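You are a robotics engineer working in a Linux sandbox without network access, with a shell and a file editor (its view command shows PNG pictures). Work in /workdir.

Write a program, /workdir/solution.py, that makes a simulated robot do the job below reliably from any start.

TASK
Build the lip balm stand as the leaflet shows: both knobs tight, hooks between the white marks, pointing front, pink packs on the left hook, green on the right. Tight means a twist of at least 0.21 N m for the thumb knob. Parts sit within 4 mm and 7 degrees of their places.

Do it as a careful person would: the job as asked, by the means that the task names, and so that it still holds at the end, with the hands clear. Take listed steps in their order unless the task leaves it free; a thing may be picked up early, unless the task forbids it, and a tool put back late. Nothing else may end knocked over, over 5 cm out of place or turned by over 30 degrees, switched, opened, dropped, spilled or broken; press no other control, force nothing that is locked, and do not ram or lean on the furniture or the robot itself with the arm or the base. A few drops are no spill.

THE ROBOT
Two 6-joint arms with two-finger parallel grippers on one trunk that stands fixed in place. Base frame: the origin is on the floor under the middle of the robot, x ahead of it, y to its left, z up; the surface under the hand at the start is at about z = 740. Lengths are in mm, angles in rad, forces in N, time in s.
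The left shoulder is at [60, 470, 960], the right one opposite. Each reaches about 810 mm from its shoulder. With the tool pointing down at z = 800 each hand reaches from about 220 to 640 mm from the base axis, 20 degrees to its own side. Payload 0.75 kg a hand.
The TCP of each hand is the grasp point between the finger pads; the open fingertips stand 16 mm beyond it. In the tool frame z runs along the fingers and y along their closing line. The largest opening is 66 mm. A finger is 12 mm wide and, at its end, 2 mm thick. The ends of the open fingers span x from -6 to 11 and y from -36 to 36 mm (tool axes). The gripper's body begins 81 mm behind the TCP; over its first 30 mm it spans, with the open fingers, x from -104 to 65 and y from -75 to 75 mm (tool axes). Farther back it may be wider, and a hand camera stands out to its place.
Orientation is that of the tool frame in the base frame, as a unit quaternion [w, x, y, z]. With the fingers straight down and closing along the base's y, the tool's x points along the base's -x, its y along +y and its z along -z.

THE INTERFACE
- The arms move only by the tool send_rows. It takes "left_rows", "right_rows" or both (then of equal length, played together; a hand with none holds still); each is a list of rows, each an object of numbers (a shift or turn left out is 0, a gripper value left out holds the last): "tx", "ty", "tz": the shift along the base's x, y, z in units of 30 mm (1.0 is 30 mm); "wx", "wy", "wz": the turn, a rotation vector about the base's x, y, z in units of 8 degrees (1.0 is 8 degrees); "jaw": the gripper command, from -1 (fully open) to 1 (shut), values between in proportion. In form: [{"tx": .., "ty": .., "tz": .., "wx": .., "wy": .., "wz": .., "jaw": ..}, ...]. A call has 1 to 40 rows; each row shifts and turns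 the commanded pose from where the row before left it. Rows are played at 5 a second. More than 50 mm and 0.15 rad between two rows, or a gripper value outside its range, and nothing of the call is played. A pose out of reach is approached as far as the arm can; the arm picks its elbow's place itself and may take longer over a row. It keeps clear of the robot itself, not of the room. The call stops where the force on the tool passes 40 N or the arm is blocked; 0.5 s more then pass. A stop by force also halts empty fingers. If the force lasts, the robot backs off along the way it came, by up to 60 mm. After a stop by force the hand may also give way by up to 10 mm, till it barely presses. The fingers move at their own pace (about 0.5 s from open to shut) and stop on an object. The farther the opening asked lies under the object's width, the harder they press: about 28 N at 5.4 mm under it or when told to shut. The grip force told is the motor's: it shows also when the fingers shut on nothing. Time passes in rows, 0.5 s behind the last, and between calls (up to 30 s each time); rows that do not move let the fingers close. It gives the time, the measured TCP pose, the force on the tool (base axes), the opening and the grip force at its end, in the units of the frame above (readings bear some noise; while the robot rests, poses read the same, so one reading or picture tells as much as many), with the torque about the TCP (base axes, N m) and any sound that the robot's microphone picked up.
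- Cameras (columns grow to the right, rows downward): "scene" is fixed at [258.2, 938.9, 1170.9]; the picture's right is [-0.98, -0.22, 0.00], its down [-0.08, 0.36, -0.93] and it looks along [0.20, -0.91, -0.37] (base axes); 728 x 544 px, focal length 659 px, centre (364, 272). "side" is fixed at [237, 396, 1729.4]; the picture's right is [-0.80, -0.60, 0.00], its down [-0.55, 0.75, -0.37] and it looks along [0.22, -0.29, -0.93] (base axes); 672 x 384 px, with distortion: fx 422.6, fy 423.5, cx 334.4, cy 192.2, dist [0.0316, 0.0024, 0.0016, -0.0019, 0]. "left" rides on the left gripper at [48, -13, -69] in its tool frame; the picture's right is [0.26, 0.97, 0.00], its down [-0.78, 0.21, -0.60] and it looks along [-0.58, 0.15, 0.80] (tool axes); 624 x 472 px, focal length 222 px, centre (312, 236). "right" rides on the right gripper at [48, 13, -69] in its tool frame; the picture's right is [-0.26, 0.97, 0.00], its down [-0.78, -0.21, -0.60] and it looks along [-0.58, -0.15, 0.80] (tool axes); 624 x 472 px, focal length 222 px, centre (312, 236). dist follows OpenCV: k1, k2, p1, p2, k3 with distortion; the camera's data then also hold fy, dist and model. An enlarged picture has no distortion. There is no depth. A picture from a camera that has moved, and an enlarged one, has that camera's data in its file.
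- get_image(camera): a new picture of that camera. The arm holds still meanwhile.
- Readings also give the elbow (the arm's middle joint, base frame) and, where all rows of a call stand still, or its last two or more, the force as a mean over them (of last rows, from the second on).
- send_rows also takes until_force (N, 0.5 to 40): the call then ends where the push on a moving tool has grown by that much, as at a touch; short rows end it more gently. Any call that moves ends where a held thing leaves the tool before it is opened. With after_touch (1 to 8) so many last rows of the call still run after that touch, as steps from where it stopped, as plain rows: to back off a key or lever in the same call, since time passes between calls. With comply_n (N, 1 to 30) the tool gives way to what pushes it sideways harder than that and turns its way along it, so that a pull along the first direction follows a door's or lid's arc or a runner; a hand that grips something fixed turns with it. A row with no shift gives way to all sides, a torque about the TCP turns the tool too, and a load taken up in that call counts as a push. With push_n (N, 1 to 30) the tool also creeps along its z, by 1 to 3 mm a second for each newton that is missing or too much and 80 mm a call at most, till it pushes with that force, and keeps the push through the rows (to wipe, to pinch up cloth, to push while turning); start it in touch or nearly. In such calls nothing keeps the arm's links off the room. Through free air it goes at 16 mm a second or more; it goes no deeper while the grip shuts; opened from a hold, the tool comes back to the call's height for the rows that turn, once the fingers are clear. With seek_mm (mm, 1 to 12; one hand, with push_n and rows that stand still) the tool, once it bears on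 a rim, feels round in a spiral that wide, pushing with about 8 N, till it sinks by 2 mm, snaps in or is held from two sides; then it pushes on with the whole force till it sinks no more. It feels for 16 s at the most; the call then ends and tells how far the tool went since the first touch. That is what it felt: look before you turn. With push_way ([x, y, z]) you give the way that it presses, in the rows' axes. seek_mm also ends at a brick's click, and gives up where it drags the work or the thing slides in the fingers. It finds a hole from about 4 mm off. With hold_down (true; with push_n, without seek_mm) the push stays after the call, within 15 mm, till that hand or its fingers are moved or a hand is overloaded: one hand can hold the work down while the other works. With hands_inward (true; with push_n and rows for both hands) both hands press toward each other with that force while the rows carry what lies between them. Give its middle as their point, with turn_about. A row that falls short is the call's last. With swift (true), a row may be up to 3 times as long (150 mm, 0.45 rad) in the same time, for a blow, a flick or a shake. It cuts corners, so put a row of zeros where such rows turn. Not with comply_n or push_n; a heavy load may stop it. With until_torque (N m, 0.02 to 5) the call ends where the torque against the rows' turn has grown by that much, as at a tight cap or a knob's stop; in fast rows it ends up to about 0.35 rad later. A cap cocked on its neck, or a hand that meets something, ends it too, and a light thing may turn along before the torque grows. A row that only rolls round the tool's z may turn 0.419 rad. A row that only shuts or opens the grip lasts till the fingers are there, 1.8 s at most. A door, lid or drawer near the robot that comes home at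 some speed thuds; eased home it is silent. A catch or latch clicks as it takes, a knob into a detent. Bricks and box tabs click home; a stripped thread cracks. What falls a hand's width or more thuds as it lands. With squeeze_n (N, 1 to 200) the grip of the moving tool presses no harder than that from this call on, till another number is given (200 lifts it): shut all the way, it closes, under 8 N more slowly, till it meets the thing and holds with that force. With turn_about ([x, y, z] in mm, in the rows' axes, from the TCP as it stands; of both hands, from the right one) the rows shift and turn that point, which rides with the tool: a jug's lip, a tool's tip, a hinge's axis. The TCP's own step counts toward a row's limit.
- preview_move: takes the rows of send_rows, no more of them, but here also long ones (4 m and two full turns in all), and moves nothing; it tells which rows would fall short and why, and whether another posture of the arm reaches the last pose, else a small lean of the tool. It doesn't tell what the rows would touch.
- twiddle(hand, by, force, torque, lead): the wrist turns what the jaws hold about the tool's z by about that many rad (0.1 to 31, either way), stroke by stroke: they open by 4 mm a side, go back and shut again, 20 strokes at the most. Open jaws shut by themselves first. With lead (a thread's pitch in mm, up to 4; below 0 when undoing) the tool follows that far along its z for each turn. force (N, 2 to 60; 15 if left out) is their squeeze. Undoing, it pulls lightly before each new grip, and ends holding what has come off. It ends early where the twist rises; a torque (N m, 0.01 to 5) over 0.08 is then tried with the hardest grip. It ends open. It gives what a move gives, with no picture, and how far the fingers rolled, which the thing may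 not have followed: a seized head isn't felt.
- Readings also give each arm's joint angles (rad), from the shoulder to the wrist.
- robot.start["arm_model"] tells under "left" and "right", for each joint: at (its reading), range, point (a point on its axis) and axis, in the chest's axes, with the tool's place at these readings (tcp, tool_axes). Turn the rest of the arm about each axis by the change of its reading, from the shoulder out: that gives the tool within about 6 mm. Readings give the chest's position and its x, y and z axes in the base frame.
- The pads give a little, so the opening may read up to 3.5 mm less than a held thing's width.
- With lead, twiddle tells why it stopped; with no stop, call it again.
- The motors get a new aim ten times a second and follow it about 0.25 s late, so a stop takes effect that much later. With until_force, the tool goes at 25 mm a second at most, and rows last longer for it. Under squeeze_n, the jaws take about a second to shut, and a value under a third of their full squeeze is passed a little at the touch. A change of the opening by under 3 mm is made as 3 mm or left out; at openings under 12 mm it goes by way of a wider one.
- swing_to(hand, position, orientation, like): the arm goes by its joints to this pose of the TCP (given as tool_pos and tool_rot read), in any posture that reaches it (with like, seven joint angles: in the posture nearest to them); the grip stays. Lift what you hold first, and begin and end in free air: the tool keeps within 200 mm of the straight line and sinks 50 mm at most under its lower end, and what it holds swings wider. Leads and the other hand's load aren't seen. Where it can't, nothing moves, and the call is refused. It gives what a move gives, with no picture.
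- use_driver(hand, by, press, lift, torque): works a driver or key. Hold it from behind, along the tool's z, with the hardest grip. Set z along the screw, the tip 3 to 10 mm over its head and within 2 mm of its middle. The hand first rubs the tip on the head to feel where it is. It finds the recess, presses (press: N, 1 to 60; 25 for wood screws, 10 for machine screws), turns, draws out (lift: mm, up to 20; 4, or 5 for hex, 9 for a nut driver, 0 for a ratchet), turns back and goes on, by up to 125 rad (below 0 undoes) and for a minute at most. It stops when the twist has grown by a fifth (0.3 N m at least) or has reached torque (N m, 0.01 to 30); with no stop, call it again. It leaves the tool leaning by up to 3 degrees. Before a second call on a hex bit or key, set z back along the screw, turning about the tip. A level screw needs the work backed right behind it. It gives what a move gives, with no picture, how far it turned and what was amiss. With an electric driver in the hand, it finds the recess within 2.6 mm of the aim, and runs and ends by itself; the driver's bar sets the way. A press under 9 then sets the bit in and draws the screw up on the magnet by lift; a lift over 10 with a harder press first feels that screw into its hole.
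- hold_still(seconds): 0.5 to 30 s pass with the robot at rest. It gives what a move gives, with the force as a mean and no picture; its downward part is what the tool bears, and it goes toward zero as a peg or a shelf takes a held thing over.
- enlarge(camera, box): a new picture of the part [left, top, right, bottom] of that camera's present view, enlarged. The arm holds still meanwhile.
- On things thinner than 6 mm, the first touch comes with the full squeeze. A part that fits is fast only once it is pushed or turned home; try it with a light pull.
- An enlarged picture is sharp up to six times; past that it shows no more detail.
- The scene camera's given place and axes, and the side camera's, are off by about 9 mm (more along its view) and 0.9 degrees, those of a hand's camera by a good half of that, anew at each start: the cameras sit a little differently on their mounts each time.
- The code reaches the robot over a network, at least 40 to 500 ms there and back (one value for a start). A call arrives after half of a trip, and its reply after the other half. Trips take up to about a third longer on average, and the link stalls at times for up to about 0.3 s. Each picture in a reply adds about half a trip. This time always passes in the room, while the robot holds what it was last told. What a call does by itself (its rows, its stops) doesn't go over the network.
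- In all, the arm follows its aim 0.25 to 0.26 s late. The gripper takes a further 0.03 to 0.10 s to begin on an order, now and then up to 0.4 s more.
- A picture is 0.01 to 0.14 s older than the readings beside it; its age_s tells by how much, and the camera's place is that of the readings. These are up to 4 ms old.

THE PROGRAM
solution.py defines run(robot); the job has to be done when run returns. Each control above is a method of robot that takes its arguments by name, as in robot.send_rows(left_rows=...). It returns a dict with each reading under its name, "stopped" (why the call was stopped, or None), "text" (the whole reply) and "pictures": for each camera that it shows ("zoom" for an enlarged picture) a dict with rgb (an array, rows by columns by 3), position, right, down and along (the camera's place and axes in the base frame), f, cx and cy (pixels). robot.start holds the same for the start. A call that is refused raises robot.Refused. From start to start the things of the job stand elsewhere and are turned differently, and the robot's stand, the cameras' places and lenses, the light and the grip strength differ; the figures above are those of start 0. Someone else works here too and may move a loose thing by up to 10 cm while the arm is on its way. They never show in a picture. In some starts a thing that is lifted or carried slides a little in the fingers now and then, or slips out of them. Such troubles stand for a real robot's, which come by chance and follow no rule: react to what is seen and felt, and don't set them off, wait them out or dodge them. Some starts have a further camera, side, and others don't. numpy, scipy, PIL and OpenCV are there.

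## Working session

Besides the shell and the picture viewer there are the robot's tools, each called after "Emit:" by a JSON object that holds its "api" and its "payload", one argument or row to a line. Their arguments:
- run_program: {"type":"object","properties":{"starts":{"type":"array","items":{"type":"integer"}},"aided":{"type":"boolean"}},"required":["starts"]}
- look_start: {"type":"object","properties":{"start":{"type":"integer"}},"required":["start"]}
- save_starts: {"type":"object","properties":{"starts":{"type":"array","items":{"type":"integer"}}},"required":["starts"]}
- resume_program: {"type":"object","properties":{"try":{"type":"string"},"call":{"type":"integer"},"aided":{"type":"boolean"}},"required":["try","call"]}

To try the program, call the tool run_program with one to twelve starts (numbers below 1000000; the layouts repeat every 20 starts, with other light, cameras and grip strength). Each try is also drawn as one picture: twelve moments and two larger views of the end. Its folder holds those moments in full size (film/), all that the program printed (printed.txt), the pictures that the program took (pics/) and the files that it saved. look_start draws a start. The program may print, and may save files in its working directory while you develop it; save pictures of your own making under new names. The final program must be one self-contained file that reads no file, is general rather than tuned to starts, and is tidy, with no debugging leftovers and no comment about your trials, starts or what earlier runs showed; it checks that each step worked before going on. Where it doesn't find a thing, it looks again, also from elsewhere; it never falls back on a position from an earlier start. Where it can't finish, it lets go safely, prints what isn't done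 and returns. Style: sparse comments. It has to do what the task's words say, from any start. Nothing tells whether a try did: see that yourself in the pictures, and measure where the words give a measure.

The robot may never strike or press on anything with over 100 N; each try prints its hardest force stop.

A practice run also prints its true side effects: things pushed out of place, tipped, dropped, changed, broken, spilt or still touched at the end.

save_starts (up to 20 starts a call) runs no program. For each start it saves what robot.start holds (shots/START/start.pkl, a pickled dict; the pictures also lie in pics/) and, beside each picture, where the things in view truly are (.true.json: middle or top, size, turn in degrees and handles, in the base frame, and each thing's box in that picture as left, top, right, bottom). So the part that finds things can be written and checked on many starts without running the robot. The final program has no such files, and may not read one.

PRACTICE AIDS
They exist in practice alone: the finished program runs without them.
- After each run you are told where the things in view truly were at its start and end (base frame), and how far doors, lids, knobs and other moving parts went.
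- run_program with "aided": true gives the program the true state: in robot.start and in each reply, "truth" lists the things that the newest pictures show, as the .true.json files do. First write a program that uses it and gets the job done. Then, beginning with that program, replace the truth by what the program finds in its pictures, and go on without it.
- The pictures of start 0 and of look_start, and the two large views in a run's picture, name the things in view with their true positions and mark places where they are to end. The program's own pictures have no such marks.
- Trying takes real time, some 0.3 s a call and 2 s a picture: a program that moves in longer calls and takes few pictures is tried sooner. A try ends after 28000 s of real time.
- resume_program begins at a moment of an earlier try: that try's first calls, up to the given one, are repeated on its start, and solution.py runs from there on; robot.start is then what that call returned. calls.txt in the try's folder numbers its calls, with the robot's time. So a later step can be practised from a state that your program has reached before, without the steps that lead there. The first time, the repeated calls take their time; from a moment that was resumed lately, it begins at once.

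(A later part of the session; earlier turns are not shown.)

```bash
cd /workdir && wc -l src/*.py && cat src/h_find.py
```

```text
   192 src/a_base.py
   133 src/b_shape.py
   120 src/c_parts.py
   344 src/d_vision.py
   307 src/e_arm.py
   308 src/f_world.py
   344 src/g_plan.py
   334 src/h_find.py
   367 src/i_job.py
   191 src/j_main.py
  2640 total
from g_plan import *

# ---------------------------------------------------------------- finding things

CELL, WINDOW, VOXEL = 1.5, 180, 2.5
TILES = [np.array([x, y, TABLE]) for x, ys in ((450, (-130, 200, 440)), (360, (330, 70, -200)), (570, (400, 150, -100, -330))) for y in ys]
PATCH = np.array(list(itertools.product((-150, -50, 50, 150), (-150, -50, 50, 150), [0])))
FLAT, FALLEN = np.array([5, 5, 0.1, 0.001, 0.001, 0.05]), np.array([5, 5, 5, 0.1, 0.1, 0.08])
ON_RAIL, IN_SLOT = np.array([3, 0.5, 0.5, 0.03, 0.01, 0.02]), np.array([1.5, 1.5, 1, 0.05, 0.02, 0.02])


def silhouette(shape, rest, count=90):
    """Points of the outline as seen from above, with the direction (0 to 15) in which each edge faces."""
    found = []
    for lean in circle(140, 4) + [30, 40, 400]:
        eye = apply(inverse(rest), lean)
        a, b, out, visible, polarity = shape.lines(eye)
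        along, out = (b - a) @ rest[:3, :3].T, out @ rest[:3, :3].T
        lengths = np.sqrt(norm(along)) * shape.edges[:, 14] * visible * (polarity != 0) * (np.abs(unit(along)[:, 2]) < 0.5)
        at = np.interp(np.linspace(0.01, lengths.sum() - 0.01, count // 4), np.r_[0, np.cumsum(lengths)], np.arange(len(a) + 1))
        k, share = at.astype(int), at[:, None] % 1
        points = a[k] + (b - a)[k] * share
        normal = np.cross(along[k], Z)
        normal *= np.sign((normal * out[k]).sum(1) * polarity[k])[:, None]
        shown = ~hidden(points, eye, shape.solids, -0.05)
        found.append(np.c_[apply(rest, points), np.arctan2(normal[:, 1], normal[:, 0]) * 8 / np.pi][shown])
    return np.concatenate(found)


class Plot:
    """A picture laid out flat on the table round a centre, less what is known to be there."""

    def __init__(self, world, picture, centre):
        self.picture, self.centre, self.maps, x = picture, centre, {}, world.belief.x
        ground = picture.ground(np.mgrid[0:picture.size[1]:6, 0:picture.size[0]:6][::-1].transpose(1, 2, 0) + 2.5)

        def clear_of(solids):
            covered = hidden(ground.reshape(-1, 3), picture.camera.pose[:3, 3], solids, 2).reshape(ground.shape[:2])
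            return cv2.resize(1 - covered.astype(np.float32), tuple(picture.size))

        self.open = clear_of([solid for arm in world.arms for solid in arm.solids(x)])
        self.unlike = {tone: clear_of([solid for body in world.things if body.shape.tone == tone
                                       for solid in carried(body.shape.solids, body.pose)]) for tone in (None, *TONES)}
        weights = (self.open[2::6, 2::6] > 0.5) * 1.0 + (np.abs(ground[..., :2] - [420, 100]) < [160, 450]).all(-1)
        self.table = np.median(picture.log[2::6, 2::6][weights == weights.max()], 0)
        for body in world.things:
            for pixel in Marks(picture, body, world.cover(body, x), x, np.zeros((len(x), 0)), 2000).pixel:
                cv2.circle(self.open, tuple(map(int, pixel.round())), 4, 0, -1)

    def tinge(self, colours, tone):
        return np.clip((self.table - colours) @ TONES.get(tone, 0 * X) / (1.2 if tone == "dark" else 0.4), 0, 1).astype(np.float32)

    def stands_out(self, marks, solids):
        """Whether a coloured thing shows its colour along its outline, or a bright one two sides with the table beyond."""
        picture, tone, outer = marks.picture, marks.body.shape.tone, marks.polarity > 0
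        at = (marks.pixel + marks.normal * marks.scale[:, None] * (-2 if tone else 5))[outer]
        colours = picture.log[tuple(np.clip(at, 0, picture.size - 1).astype(int).T[::-1])]
        if tone:
            return (self.tinge(colours, tone) > 0.35).sum() > 0.5 * len(at)
        side = marks.normal @ np.linalg.eigh(marks.normal.T @ marks.normal)[1][:, 1] > 0
        closed = all(marks.hits[outer & k].sum() > 0.35 * (outer & k).sum() for k in (side, ~side))
        change = (colours - self.table)[~hidden(picture.ground(at), picture.camera.pose[:3, 3], solids, 2)]
        return closed and ((np.abs(change.mean(1) + 0.1) < 0.45) & (np.ptp(change, axis=1) < 0.15)).sum() >= 0.7 * len(change)

    def layers(self, tone, height, reach):
        """The maps of edges at this height, and last that of the tone."""
        if (tone, height, reach) not in self.maps:
            steps, picture = np.arange(-WINDOW, WINDOW) * CELL, self.picture
            points = self.centre + np.dstack([*np.meshgrid(steps, steps), np.full((len(steps),) * 2, height)])
            at = picture.pixel(apply(inverse(picture.camera.pose), points)).astype(np.float32)
            flat = cv2.remap(picture.log, at, None, cv2.INTER_LINEAR, borderMode=cv2.BORDER_REPLICATE)
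            mask = cv2.remap(self.open * self.unlike[tone], at, None, cv2.INTER_LINEAR)
            tinge = self.tinge(flat, tone)
            tinge = (tinge - 0.8 * cv2.blur(tinge, (10 * reach ** 2 + 1,) * 2)) * mask
            maps = np.r_[edge_maps(flat, tone, reach, 2 * picture.grain, mask), [tinge]]
            self.maps[tone, height, reach] = np.pad(maps[:, ::2, ::2], ((0, 0), (60, 60), (60, 60)))
        return self.maps[tone, height, reach]

    def guesses(self, shape, rest, count):
        """The likeliest poses of the shape, resting in this way, with their scores."""
        marks, scores = silhouette(shape, rest), []
        inner = apply(rest, shape.balls[np.linspace(0, len(shape.balls) - 1, 25).astype(int), :3])
        marks, reach = np.r_[marks, np.c_[inner, np.full(25, np.nan)]], 4 if np.ptp(marks[:, :2], axis=0).min() > 55 else 2
        turns = np.linspace(0, 2 * np.pi, 16 + int(2 * norm(marks[:, :2]).max() / reach), endpoint=False)
        for turn in turns:
            cells, total = (apply(spin(turn * Z), marks[:, :3])[:, :2] / CELL / 2 + 60).round().astype(int), 0
            ways = np.nan_to_num((marks[:, 3] + turn * 8 / np.pi).round() % 16, nan=16).astype(int)
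            for (u, v), height, way in zip(cells, 6 * (marks[:, 2] / 6).round(), ways):
                total = total + self.layers(shape.tone, height, reach)[way, v:v + WINDOW, u:u + WINDOW]
            scores.append(total / len(marks))
        best, turns, found = np.max(scores, 0), turns[np.argmax(scores, 0)], []
        for _ in range(count):
            v, u = np.unravel_index(best.argmax(), best.shape)
            place = shift(self.centre + CELL * np.array([2 * u - WINDOW, 2 * v - WINDOW, 0]))
            found.append((best[v, u], place @ spin(turns[v, u] * Z) @ rest))
            cv2.circle(best, (int(u), int(v)), 2 * reach + 1, -1, -1)
        return found


class Space:
    """How clearly pictures from several sides hint at a lost thing, in each cell of the space round a centre."""

    def __init__(self, shape, centre):
        self.shape, self.hints, self.weights = shape, 0, 0.7
        self.cells = centre + VOXEL * (np.stack(np.indices((112, 112, 60)), -1) - [56, 56, 2])

    def add(self, plot):
        """A part shows by its tone, or else as a streak on its background."""
        picture, tone = plot.picture, self.shape.tone
        points = apply(inverse(picture.camera.pose), self.cells)
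        if tone:
            hint = plot.tinge(picture.log, tone)
        else:
            reach = int(3 * self.shape.balls[:, 3].max() * picture.f / np.median(points[..., 2]))
            behind = np.log(cv2.medianBlur(picture.rgb, 2 * reach + 1).astype(np.float32) + 14)
            hint = np.clip(norm(picture.log - behind) / 0.3, 0, 1)
        weight = plot.open * np.prod([plot.unlike[other] for other in {tone, None, "red", *PACKS}], 0)
        at = picture.pixel(points).astype(np.float32).reshape(-1, 60, 2)
        hints, weights = (cv2.remap(cv2.blur(image, (3, 3)), at, None, cv2.INTER_LINEAR) for image in (hint * weight, weight))
        self.hints, self.weights = self.hints + hints, self.weights + weights

    def guesses(self, random, count, n=60000):
        """The poses in which the shape fills the clearest cells, found by climbing from many random ones."""
        size, points = np.array(self.cells.shape[:3]), self.shape.balls[:, :3] - self.shape.middle
        value = gaussian_filter((self.hints / self.weights).reshape(size) ** 2, 0.7)
        odds = value.ravel().astype(float) ** 3 + 1e-12

        def scores(turns, places):
            cells = (points @ turns.inv().as_matrix() + places[:, None] - self.cells[0, 0, 0]) / VOXEL
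            return value[tuple(np.clip(cells.round().astype(int), 0, size - 1).T)].mean(0)

        turns = Rotation.from_quat(random.normal(size=(n, 4)))
        places = self.cells.reshape(-1, 3)[random.choice(len(odds), n, p=odds / odds.sum())] - turns.apply(random.choice(points, n))
        for step in np.geomspace(6, 0.7, 70):
            shakes = random.normal(0, step, (2, len(places), 3))
            tried = turns * Rotation.from_rotvec(shakes[0] / (norm(points[:, None] * (1 - np.eye(3))).max(0) + 5)), places + shakes[1] / 2
            old, new = scores(turns, places), scores(*tried)
            better, kept = (new > old)[:, None], np.argsort(-np.maximum(old, new))[:max(500, len(old) * 2 // 3)]
            turns = Rotation.from_quat(np.where(better, tried[0].as_quat(), turns.as_quat())[kept])
            places = np.where(better, tried[1], places)[kept]
        poses = []
        for turn, place in zip(turns.as_matrix(), places):
            pose = frame(turn, place) @ shift(-self.shape.middle)
            if len(poses) < count and all(norm(apply(pose - other, self.shape.corners)).max() > 9 for other in poses):
                poses.append(pose)
        return poses


class Still(namedtuple("Still", "pose")):
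    """A camera as it stood when it took a picture."""

    def state(self, x):
        return self.pose, np.zeros((6, len(x)))


class Lead(namedtuple("Lead", "kind pose centre clear")):
    """A place where a lost thing has been glimpsed or clearly seen."""

    def bears_out(self, body, pose):
        along = self.pose[:3, 0] @ pose[:3, 0]
        near = norm(apply(pose, body.shape.middle)[:2] - self.centre[:2]) < 35
        return self.clear and self.kind == body.kind and near and (abs(along) if self.kind == "rack" else along) > 0.98


class Finder:
    def __init__(self, world):
        self.world, self.eyes, self.leads = world, [], []

    def fits_in(self, body, pose, depth=1.0):
        """Whether the body at this pose would sink no deeper than that into what is known."""
        others = [(ALOFT @ M, half) for M, half in self.world.blocks(self.world.members(body), room=False)]
        return block_gap(moved_balls(ALOFT @ pose, body.shape.balls * [1, 1, 1, 0]), others) > -depth

    def rate(self, plot, picture, body, pose, sigmas):
        """How well the body fits near this pose, its pose then, and the match."""
        world, balls = self.world, body.shape.balls
        body.place(None, pose, sigmas, body.shape.middle)
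        body.tie(picture.camera)
        match = Match(world.belief, [(picture, body)], world.cover).run(2)
        pose, camera, cover = body.state(match.x)[0], picture.camera.state(match.x)[0], world.cover(body, match.x)
        points = apply(pose, balls[:, :3])
        shown = picture.inside(apply(inverse(camera), points)) & ~hidden(points, camera[:3, 3], cover)
        likely = match.count >= 12 and match.quality > 0.2 and plot.stands_out(match.marks[0], cover) and self.fits_in(body, pose)
        return match.quality * likely * min(1, shown.mean() / 0.7), pose, match

    def spot(self, plot, body, late):
        """Looks for a lost body in the plot, and once more closely at what might be it. A large one has to be seen twice."""
        world, camera, middle = self.world, plot.picture.camera, body.shape.middle
        sigmas = 2.2 * FLAT if body.kind in LARGE else FALLEN if late or body.kind in ("hook", *PACKS) else FLAT

        def rank(picture, poses):
            return sorted((self.rate(plot, picture, body, pose, sigmas)[:2] for pose in poses), key=lambda entry: -entry[0])

        rests = RESTS[body.kind][:None if late or world.stocked else 1]
        guesses = sorted((guess for rest in rests for guess in plot.guesses(body.shape, rest, 6)), key=lambda guess: -guess[0])
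        poses = [pose for score, pose in guesses[:8] if score > 0.06]
        poses = [pose for quality, pose in rank(plot.picture, poses)[:5] if quality > 0.3]
        while poses:
            middles = apply(np.array(poses), middle)
            near, picture = norm(middles - middles[0]) < 45, world.snap(camera, apply(poses[0], body.shape.corners), 35)
            pose = rank(picture, itertools.compress(poses, near))[0][1]
            (quality, pose), (rival, _) = rank(picture, [pose, spin(np.pi * Z, apply(pose, middle)) @ pose])
            clear = quality > (0.5 if body.shape.tone else 0.58)
            clear &= quality > rival + 0.1 or body.kind not in ("foot", "block", "post")
            if clear and (body.kind not in LARGE or any(lead.bears_out(body, pose) for lead in self.leads)):
                self.rate(plot, picture, body, pose, sigmas)[2].accept()
                world.admit(body)
                return True
            if quality > 0.42:
                self.leads.append(Lead(body.kind, pose, apply(pose, middle) * [1, 1, 0] + TABLE * Z, clear))
            if clear:
                break
            poses = list(itertools.compress(poses, ~near))
        return False

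    def scan(self, centre, kinds, late):
        """Looks down on the table round centre for lost things of these kinds."""
        world, points = self.world, centre + PATCH
        arm = world.nearest(centre)
        views = world.viewpoints(arm, points, self.eyes[-12:], 1, steep=(1.05, 1.55))
        if not len(views):
            return
        world.travel(arm, views[0], 66)
        picture, plot, failed = world.snap(arm.camera, points, 100), None, []
        self.eyes.append(arm.camera.pose[:3, 3])
        for body in world.all(*LARGE):
            world.fit(picture, body)
        for body in sorted(world.lost, key=lambda body: list(NAMES).index(body.kind)):
            if body.kind in kinds and body.kind not in failed and (body.kind != "rack" or world.all("block")):
                plot = plot or Plot(world, picture, centre)
                if self.spot(plot, body, late):
                    plot = None
                else:
                    failed.append(body.kind)

    def sweep(self, kinds, near):
        """Scans the table twice over, beginning near a point and following leads, till nothing of these kinds is lost."""
        tiles = [near * [1, 1, 0] + TABLE * Z] + sorted(TILES, key=lambda tile: norm(tile - near))
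        tiles, scanned, self.leads = tiles * 2, [], []
        while lost := [body.kind for body in self.world.lost if body.kind in kinds]:
            leads = [lead.centre for lead in sorted(self.leads, key=lambda lead: not lead.clear) if lead.kind in lost
                     and sum(norm(lead.centre - centre) < 70 for centre in scanned) < (4 if lead.clear else 1)]
            if not leads and not tiles:
                raise Trouble("the %s can't be found" % NAMES[lost[0]])
            scanned.append(leads[0] if leads else tiles.pop(0))
            self.scan(scanned[-1], kinds, len(tiles) <= len(TILES))

    def circle_round(self, space, centre):
        """Fills the space from pictures that are taken from sides as different as can be; gives these pictures."""
        world, points, pictures, camera = self.world, centre + 50 * Z + CUBE * [100, 100, 50], [], self.world.scene
        while True:
            picture = world.snap(camera, points)
            for thing in world.all(*LARGE):
                world.fit(picture, thing)
            space.add(Plot(world, picture, centre))
            picture.camera = Still(camera.pose)
            pictures.append(picture)
            sides = unit(np.array([picture.camera.pose[:3, 3] for picture in pictures]) - centre)
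            views = [(arm, q) for arm in world.arms if not arm.load and len(pictures) < 6
                     for q in world.viewpoints(arm, points, [], 8, steep=(0.5, 1.5))]
            if not views:
                return pictures
            arm, q = min(views, key=lambda view: (sides @ unit((view[0].pose_at(view[1]) @ view[0].camera.seat)[:3, 3] - centre)).max())
            world.travel(arm, q, 66)
            camera = arm.camera

    def hunt(self, body):
        """Looks for a lost part round where it was last, however it may lean or lie."""
        world, middle, found = self.world, body.shape.middle, []
        centre = apply(body.pose, middle) * [1, 1, 0] + TABLE * Z
        space = Space(body.shape, centre)
        pictures = self.circle_round(space, centre)
        for pose in space.guesses(world.random, 14):
            body.place(None, pose, FALLEN, middle)
            match = Match(world.belief, [(picture, body) for picture in pictures], world.cover).run(2)
            found.append((match.quality * self.fits_in(body, body.state(match.x)[0], 8.5), body.state(match.x)[0]))
        quality, pose = max(found, key=lambda entry: entry[0])
        if quality > 0.35:
            self.probe(body, None, pose, FALLEN / 2, middle)

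    def probe(self, body, parent, local, sigmas, pivot=0 * Z):
        """Looks whether a lost body is at this seat."""
        world = self.world
        body.place(parent, local, sigmas, pivot)
        world.admit(body)
        watcher = world.nearest(body.pose[:3, 3])
        try:
            world.survey(body, parent or watcher, outline(body), tolerance(3, 3, 6, 6), watcher, 2)
        except Trouble as trouble:
            world.forget(body)
            if trouble.body is not body:
                raise
        return body in world.things

    def search_block(self, block):
        """Looks for lost hooks on the block's rail and for lost packs in its slots."""
        world = self.world
        seats = [(shift(x, 120, 56), ON_RAIL, ["hook"]) for x in (-HOOK_X, HOOK_X)]
        seats += [(shift(x, y, 3.5), IN_SLOT, PACKS[::1 if (x < 0) == (y < -90) else -1]) for y in (-122, -57) for x in (-HOOK_X, HOOK_X)]
        for seat, sigmas, kinds in seats:
            for kind in kinds:
                vacant = not any(thing.parent is block and norm(gap(thing.seat, seat)) < 20 for thing in world.things)
                for body in [body for body in world.lost if body.kind == kind and vacant][:1]:
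                    self.probe(body, block, seat, sigmas)

    def acquaint(self):
        """Lets every camera see the foot and the block, till they agree where things are."""
        world = self.world
        for _ in range(3):
            surprises = world.surprises
            for body in world.all("block") + world.all("foot"):
                for arm in world.arms:
                    for posture in world.viewpoints(arm, outline(body), [arm.camera.pose[:3, 3]], 1, steep=(0.7, 1.2)):
                        world.travel(arm, posture)
                        world.fit(world.snap(arm.camera, outline(body)), body)
                world.fit(world.snap(world.scene, outline(body)), body)
            if world.surprises == surprises:
                return
            for camera in world.cameras:
                camera.distrust(0.8)
            for body in world.things:
                body.loosen(FLAT)

    def take_stock(self, near=None):
        """Finds all that is lost, beginning near where it was last believed to be."""
        world = self.world
        self.sweep(LARGE, TILES[0] if near is None else near)
        if not world.stocked:
            self.acquaint()
        for body in world.lost * world.stocked:
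            self.hunt(body)
        self.search_block(world.all("block")[0])
        self.sweep(NAMES, outline(*world.all("foot", "rack")).mean(0) if near is None else near)
        world.stocked = True
```

```bash
cd /workdir && cat tmp/sol_drop.py && cat tmp/sol_full.py && cat dev/run.py && cat dev/tools.py
```

```text
import sys; sys.path.insert(0,'/workdir/dev')
from run import *
@guarded
def run(robot):
    j=new(robot); w=j.world; n=int(os.getcwd().split('start')[1])
    for arm in w.arms: w.gauge_fingers(arm)
    j.recover(Trouble())
    order=[('pink','lift'),('hook','lift'),('green','lift'),('hook','travel')]
    if n%3==0: order=[('hook','lift'),('green','lift'),('hook','lift'),('pink','travel')]
    for kind,when in order:
        place=next(p for p in j.places if p.kind==kind); ways=place.ways(j.base.part.pose)
        part=min(j.spares(kind),key=lambda p:j.cost(p,place)+100*(kind!='knob' and not p.parent)); S['drop']=(kind,when); trouble=None; got=False
        log('CASE',kind,when)
        for attempt in range(6):
            try:
                if trouble: j.recover(trouble)
                trouble=None
                if got: break
                j.hands.fetch(part,ways); log('GOT',kind); got=True
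                j.hands.lay_down(part); raise Trouble('laid')
            except Trouble as t:
                trouble=t
                if "be found" in str(t): log('GAVEUP',t); return
        else: log('GAVEUP',trouble); return
import sys; sys.path.insert(0,'/workdir/dev')
from run import *
@guarded
def run(robot):
    new(robot).run()
"""dev wrapper: logging, overlays, checkpoints"""
from tools import *
import json,re,tools,traceback,functools,f_world,d_vision,e_arm,i_job,h_find,copy,zlib
LOG=open('log.txt','w'); os.makedirs('dbg',exist_ok=True); S=dict(rec=None,pic=0,t=0,base=0); T0=time.process_time(); SERVO=[]
def log(*a): print(f"[{S['rec'].n if S['rec'] else 0} t{S['t']:.0f} c{time.process_time()-T0:.0f}]",*a,file=LOG,flush=True)
def wrapm(cls,name,after):
    f=getattr(cls,name)
    @functools.wraps(f)
    def g(s,*a,**k):
        r=f(s,*a,**k); after(s,r,*a,**k); return r
    setattr(cls,name,g)
def before(cls,name,pre):
    f=getattr(cls,name)
    @functools.wraps(f)
    def g(s,*a,**k): pre(s,*a,**k); return f(s,*a,**k)
    setattr(cls,name,g)
def _call(w,r,name,**k):
    S['t']=r.get('time',S['t'])
    if r.get('stopped') or 'out of reach' in r['text']: log('STOP',name,r.get('stopped'),r['text'][-200:].replace('\n',' ') if not r.get('stopped') else '')
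    for l in r['text'].split('\n'):
        if 'sound' in l or 'heard' in l: log('SOUND',l)
wrapm(World,'call',_call)
def _snap(w,p,camera,*a,**k):
    S['pic']+=1; p.number=S['pic']; p.im=p.rgb[...,::-1].copy(); cv2.imwrite(f'dbg/{p.number}.jpg',p.im); p.truth=S['rec'].truth; p.call=S['rec'].n
    if S.get('snaps',True):
        r=w.robot; w.robot=None; P=w.belief.P; w.belief.P=P.astype(np.float32)
        pickle.dump(dict(world=w,camera=camera,f=p.f,cx=p.centre[0]+.5,cy=p.centre[1]+.5,call=p.call,truth=p.truth,points=a[0] if a else None),open(f'dbg/{p.number}.pkl','wb')); w.robot=r; w.belief.P=P
wrapm(World,'snap',_snap)
def _run(m,r,*a,**k):
    p,b=m.pairs[0]
    if not hasattr(p,'number') or isinstance(p.camera,Still) or m.count<14 or sys._getframe(2).f_code.co_name=='rate': return
    x=m.belief.x+m.basis@m.z; rel=lambda x:inverse(p.camera.state(x)[0])@b.state(x)[0]@shift(b.shape.middle)
    log(f'  pic{p.number} {p.camera.name} x{p.f/p.camera.lens.f:.1f} {b.kind} q{m.quality:.2f} n{m.count} z{norm(m.z):.1f} d{mm(gap(rel(m.belief.x),rel(x)))}')
wrapm(Match,'run',_run)
def _accept(m,r):
    p=m.pairs[0][0]
    if hasattr(p,'number'): draw(m.marks,{id(p):p.im}); cv2.imwrite(f'dbg/{p.number}.jpg',p.im)
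wrapm(Match,'accept',_accept)
def _fit(w,r,p,b):
    if r<0 and hasattr(p,'number'):
        draw([Marks(p,b,w.cover(b,w.belief.x),w.belief.x,np.zeros((len(w.belief.x),0)))],{id(p):p.im}); cv2.imwrite(f'dbg/{p.number}.jpg',p.im); log('  NOTSEEN',b.kind,'pic',p.number)
wrapm(World,'fit',_fit)
wrapm(Arm,'settle',lambda a,r,M,point=PAD,*x,**k:log(' settle',a.hand,mm(gap(M@shift(point),a.pose@shift(point)))))
wrapm(Arm,'grip',lambda a,r,w,**k:log(' grip',a.hand,round(w,1),'->',a.width))
wrapm(World,'travel',lambda w,r,a,goal,*x,**k:log(' travel',a.hand,a.pose[:3,3].round(),'err',mm(gap(a.pose_at(goal),a.pose))))
wrapm(World,'shy',lambda w,r,a:log('SHY',a.hand))
def terr(b,T):
    c=[np.array(t['centre']) for t in T or [] if t['name']==TN[b.kind]]
    if not c: return None
    k=apply(b.pose,b.shape.corners); e=np.array([apply(b.pose,b.shape.middle)-v for v in c]); return e[norm(e).argmin()]
def _survey(w,r,a,b,points,tol,*x,**k):
    J=w.doubt(a,b,points.mean(0),np.ones(6)); s=''
    if S['rec'].truth:
        ea=terr(a,S['rec'].truth); eb=None if b in w.arms else terr(b,S['rec'].truth)
        if ea is not None: s=f' abs{ea.round(1)}'+(f' rel{(ea-eb).round(1)}' if eb is not None else '')
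    log(' survey',a.kind,'sigma',mm(np.sqrt(np.diag(J@w.belief.P@J.T)))+s)
wrapm(World,'survey',_survey)
def _plan(p,r,part,ways,*least):
    f=lambda g:f"at{apply(g.pose,PAD).round()} z{g.entry[:3,2].round(1)} y{g.entry[:3,1].round(1)}"
    if sys._getframe(2).f_code.co_name not in('cost','plan'): log('plan',part.kind,None if r is None else f'{r.cost:.1f} {r.arm.hand} {f(r.grip)}'+(f' -> {f(r.second)} H{r.meeting[:3,3].round()}' if r.second else ''))
wrapm(Planner,'plan',_plan); wrapm(Planner,'shifting',_plan)
def where(M): return f'{M[:3,3].round(1)} {np.degrees(np.arctan2(M[1,0],M[0,0])):.1f}'
wrapm(Planner,'drag',lambda p,r,foot:log('DRAG',where(foot.pose),r and (r[0].hand,apply(r[1].pose,PAD).round(),r[1].pose[:3,2].round(1),where(r[2][-1]))))
wrapm(Hands,'drag',lambda h,r,foot,*a:log('DRAGGED',where(foot.pose)))
wrapm(Hands,'find_in_hand',lambda h,r,part:log('INHAND',r))
wrapm(Hands,'draw_out',lambda h,r,arm,post:log('DRAWN',post.pose[:3,3].round()))
before(Hands,'lay_down',lambda h,part:log('LAYDOWN',part.kind))
wrapm(Hands,'lift',lambda h,r,part,astride:astride and log('LIFTED'))
wrapm(Job,'choose',lambda j,r,places:log('PLACE',r[2].name,round(r[0],1)))
wrapm(Job,'misfit',lambda j,r,place:log('MISFIT',place.name,mm(r)))
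wrapm(Job,'correct',lambda j,r,place:log('CORRECT',place.name,r))
wrapm(Finder,'probe',lambda f,r,body,parent,*a:log('PROBE',body.kind,'on',parent and parent.kind,r,terr(body,S['rec'].truth) if r else ''))
def _round(f,r,space,centre):
    w=f.world; ro=w.robot; w.robot=None; pickle.dump(dict(world=w,pics=[p.number for p in r],cams=[p.camera.pose for p in r],centre=centre,kind=[k for k in SHAPES if SHAPES[k] is space.shape][0],truth=S['rec'].truth),open(f'hunt_{r[0].number}.pkl','wb')); w.robot=ro; log('HUNT',[p.number for p in r])
wrapm(Finder,'circle_round',_round)
before(Finder,'scan',lambda f,c,kinds,late:log('SCAN',c.round(),[b.kind for b in f.world.lost if b.kind in kinds]))
def _rate(f,r,plot,p,b,pose,s):
    if r[2].quality>.4 and r[0]==0: log(f"   veto pic{p.number} {b.kind} q{r[2].quality:.2f}",apply(r[1],b.shape.middle).round())
    if r[0]>.3: log(f'   rate pic{p.number} {b.kind} q{r[0]:.2f}',apply(r[1],b.shape.middle).round(),r[1][:3,2].round(1),r[1][:3,0].round(1))
wrapm(Finder,'rate',_rate)
def _spot(f,r,plot,b,fallen):
    if r: e=terr(b,S['rec'].truth); log('FOUND',b.kind,where(b.pose),None if e is None else e.round(1))
wrapm(Finder,'spot',_spot)
def _recover(j,t):
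    if t.__traceback__: log('TROUBLE',t,'|',' < '.join(f.name for f in traceback.extract_tb(t.__traceback__)[::-1] if f.name not in('g','run')))
before(Job,'recover',_recover)
def _advance(j):
    n=sum(p.done for p in j.places)
    if n>S.get('n',-1): S['n']=n; save(j,n)
    if n>=S.get('until',99): raise SystemExit
before(Job,'advance',_advance)
wrapm(Hands,'sink',lambda j,r,part,target,seat,*a,**k:log(' sink',r,mm(gap(target.pose@seat,part.pose))))
wrapm(Hands,'insert',lambda j,r,part,target,seat,*a,**k:log(' inserted',part.kind,mm(gap(target.pose@seat,part.pose))))
wrapm(Hands,'thread_left',lambda j,r,*a:log(f' left {r:.1f} twist',[round(a.twist,2) for a in j.world.arms]))
wrapm(Planner,'stroke',lambda p,r,*a:sys._getframe(2).f_code.co_name=='tighten' and log('stroke',r[0] and (r[0].hand,len(r[1]),r[1][0][:3,2].round(2))))
wrapm(Arm,'drive',lambda a,r,path,*x,**k:len(path)==1 and abs(a.twist)>.25 and log(f'   twist {a.twist:.2f} w{a.width}'))
def save(job,tag):
    w=job.world; r=w.robot; w.robot=None; h,pl=job.hands,job.planner; job.hands=job.planner=None
    pickle.dump((job,S['rec'].n),open(f'ck_{tag}.pkl','wb')); w.robot=r; job.hands,job.planner=h,pl; log('CHECKPOINT',tag,'call',S['rec'].n)
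def load(robot,path):
    job,n=pickle.load(open('/workdir/runs/'+path,'rb')); S['rec']=job.world.robot=Recorder(robot); S['rec'].n=n; job.hands=Hands(job.world); job.planner=job.hands.planner
    job.world.gauge_fingers=lambda arm:None; World.__getstate__=lambda w:{k:v for k,v in vars(w).items() if k!='gauge_fingers'}
    for p in job.places: p.fit=FITS[p.kind]
    w=job.world; w.stocked=True; vars(w).pop('room',0); job.finder.leads=[]; fresh(w)
    for b in w.things+w.lost: b.shape=SHAPES[b.kind]
    return job
def fresh(w): vars(w).setdefault('surprises',0); vars(w).setdefault('cameras',[w.scene]+[a.camera for a in w.arms])
def new(robot):
    S['rec']=Recorder(robot); return Job(S['rec'])
def score():
    r=S['rec']
    if not r.truth: return
    T=r.get_image(camera='scene').get('truth') or []; F=[t for t in T if t['name']=='stand foot']
    if not F: return
    json.dump(T,open('end.json','w')); Fi=inverse(truthpose(F[0])[1]); out=[]
    for n in ('square post','cross bar','thumb knob','display hook','lip balm pack'):
        out.append(n.split()[-1]+' '+' '.join(sorted(f"{apply(Fi,np.array(t['centre'],float)).round(1)}y{(t.get('yaw',0)-F[0]['yaw']+180)%360-180:.0f}t{t.get('tilt',0):.0f}" for t in T if t['name']==n)))
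    log('SCORE',re.sub(' +',' ',' | '.join(out)))
def guarded(f):
    def run(robot):
        try: f(robot)
        except SystemExit: pass
        except Exception: log(traceback.format_exc()); print(traceback.format_exc()[-400:])
        try: score()
        except Exception: log(traceback.format_exc())
        log('END')
    return run
def load_world(robot,run,n):
    """the world as it was at picture n; resume at that picture's call"""
    w,p,s=snapshot(run,n); S['rec']=w.robot=Recorder(robot); S['rec'].n=s['call']; w.belief.P+=1e-9*np.eye(len(w.belief.x)); fresh(w); return w
def drop(arm):
    part=arm.load; arm.load=None; log('DROP',part.kind,apply(part.pose,part.shape.middle).round()); arm.grip(arm.width+14); arm.grip(0); arm.resume(); part.place(None,part.pose,np.zeros(6)); S['drop']=None
    T=S['rec'].get_image(camera='scene').get('truth') or []; c=apply(part.pose,part.shape.middle)
    T=[t for t in T if t['name']==TN[part.kind]]; log('LIES',[(t['centre'],t.get('tilt')) for t in T])
    raise Missing(part,'has slipped out')
wrapm(Hands,'lift',lambda h,r,part,astride:S.get('drop')==(part.kind,'lift') and drop(part.parent))
wrapm(World,'travel',lambda w,r,a,*x,**k:a.load and S.get('drop')==(a.load.kind,'travel') and drop(a))
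"""dev helpers: truth, recording, drawing"""
import sys,pickle,os,time; sys.path.insert(0,'/workdir/src')
from j_main import *
np.set_printoptions(precision=2,suppress=True,linewidth=200)
def campose(p): return frame(rotation(turn_of(np.c_[p['right'],p['down'],p['along']])),p['position'])
def truthpose(t):
    n=t['name'];c=np.array(t['centre']);R=rotation(Z*t.get('yaw',0)*DEG)
    if n=='stand foot': return 'foot',frame(R,[c[0],c[1],740])
    if n=='cross bar': return 'bar',frame(R,[c[0],c[1],c[2]-10])
    if n=='thumb knob': return 'knob',frame(R,[c[0],c[1],740 if c[2]<755 else c[2]-10.5])
    if n=='parts block': return 'block',frame(R,[c[0],c[1],740])
    if n=='pump rack': return 'rack',frame(np.eye(3),[c[0],c[1],740])
    if n=='square post':
        if t['tilt']>45: R=R@rotation(-X*np.pi/2)
        return 'post',frame(R,c-R@[0,0,112])
    if n=='display hook': return 'hook',frame(R,c+R@[0,44,9])
    if n=='lip balm pack': return 'pack',frame(R,c-R@[0,0,57.5])
    return None,None
def things(truth):
    o=[truthpose(t) for t in truth]; o=[(n,M) for n,M in o if n]; names=[n for n,M in o]
    if 'block' not in names and names.count('pack')==4:
        P=[M for n,M in o if n=='pack']; c=np.mean([M[:3,3] for M in P],0)+P[0][:3,:3]@[0,90,0]; o.append(('block',frame(P[0][:3,:3],[c[0],c[1],740])))
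    if 'rack' not in names:
        pu=[t['centre'] for t in truth if t['name']=='lotion pump']
        if pu: o.append(('rack',shift(min(p[0] for p in pu)+75,pu[0][1]+6,740)))
    blk=[M for n,M in o if n=='block']; out=[]
    for n,M in o:
        if n=='pack':
            if not blk: continue
            c=apply(inverse(blk[0]),M[:3,3]); n='pink' if (c[0]<0)==(c[1]<-90) else 'green'
        out.append((n,M))
    return out
def draw(marks,ims=None):
    ims={} if ims is None else ims
    for m in marks:
        im=ims.setdefault(id(m.picture),m.picture.rgb[...,::-1].copy())
        for x,h in zip(m.pixel,getattr(m,'hits',np.zeros(len(m.pixel)))): cv2.circle(im,tuple(np.round(x*8).astype(int)),8,(0,255,0) if h>.5 else (0,200,255) if h>.2 else (0,0,255),-1,cv2.LINE_AA,3)
    return list(ims.values())
def montage(ims,fn='/workdir/tmp/a.png',n=3,sc=1):
    ims=[cv2.resize(i,(624,472)) for i in ims]; ims=ims+[ims[0]*0]*(-len(ims)%n)
    cv2.imwrite(fn,cv2.resize(np.vstack([np.hstack(ims[i:i+n]) for i in range(0,len(ims),n)]),None,fx=sc,fy=sc,interpolation=cv2.INTER_AREA))
class Recorder:
    """logs every call's text to talk.txt"""
    def __init__(s,robot):
        s._r=robot; s.start=robot.start; s.Refused=robot.Refused; s.n=0; s._f=open('talk.txt','w'); s.truth=robot.start.get('truth'); s.last=None
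    def __getattr__(s,name):
        fn=getattr(s._r,name)
        def call(**k):
            s.n+=1; s._f.write(f"## {s.n} {name} { {a:(len(v) if a.endswith('_rows') else v) for a,v in k.items()} }\n")
            try: r=fn(**k)
            except s.Refused as e: s._f.write(f'REFUSED {e}\n'); s._f.flush(); raise
            if name not in('enlarge','get_image'): s._f.write(r['text']+'\n'); s.last=r
            s._f.flush(); s.truth=r.get('truth') or s.truth
            return r
        return call
def mm(d): return '['+' '.join(f'{v:.1f}' for v in d[:3])+' | '+' '.join(f'{v/DEG:.1f}' for v in d[3:])+']'
TN=dict(foot='stand foot',bar='cross bar',knob='thumb knob',block='parts block',rack='pump rack',post='square post',hook='display hook',pink='lip balm pack',green='lip balm pack')
def _get(b): return {k:v for k,v in vars(b).items() if k!='shape'}
def _set(b,d): vars(b).update(d); b.shape=SHAPES.get(b.kind)
Body.__getstate__=_get; Body.__setstate__=_set
def snapshot(run,n):
    """the world before picture n of a run, and the picture"""
    import glob
    d=glob.glob(f'/workdir/runs/{run}')[0]; s=pickle.load(open(f'{d}/dbg/{n}.pkl','rb')); w=s['world']; P=w.belief.P.astype(float); w.belief.P=(P+P.T)/2
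    s['rgb']=cv2.imread(sorted((f for f in glob.glob(f"{d}/pics/*.png") if '/000_' not in f),key=lambda f:int(f.split('/')[-1].split('_')[0]))[n-1])[...,::-1].copy(); return w,Picture(s,s['camera']),s
```

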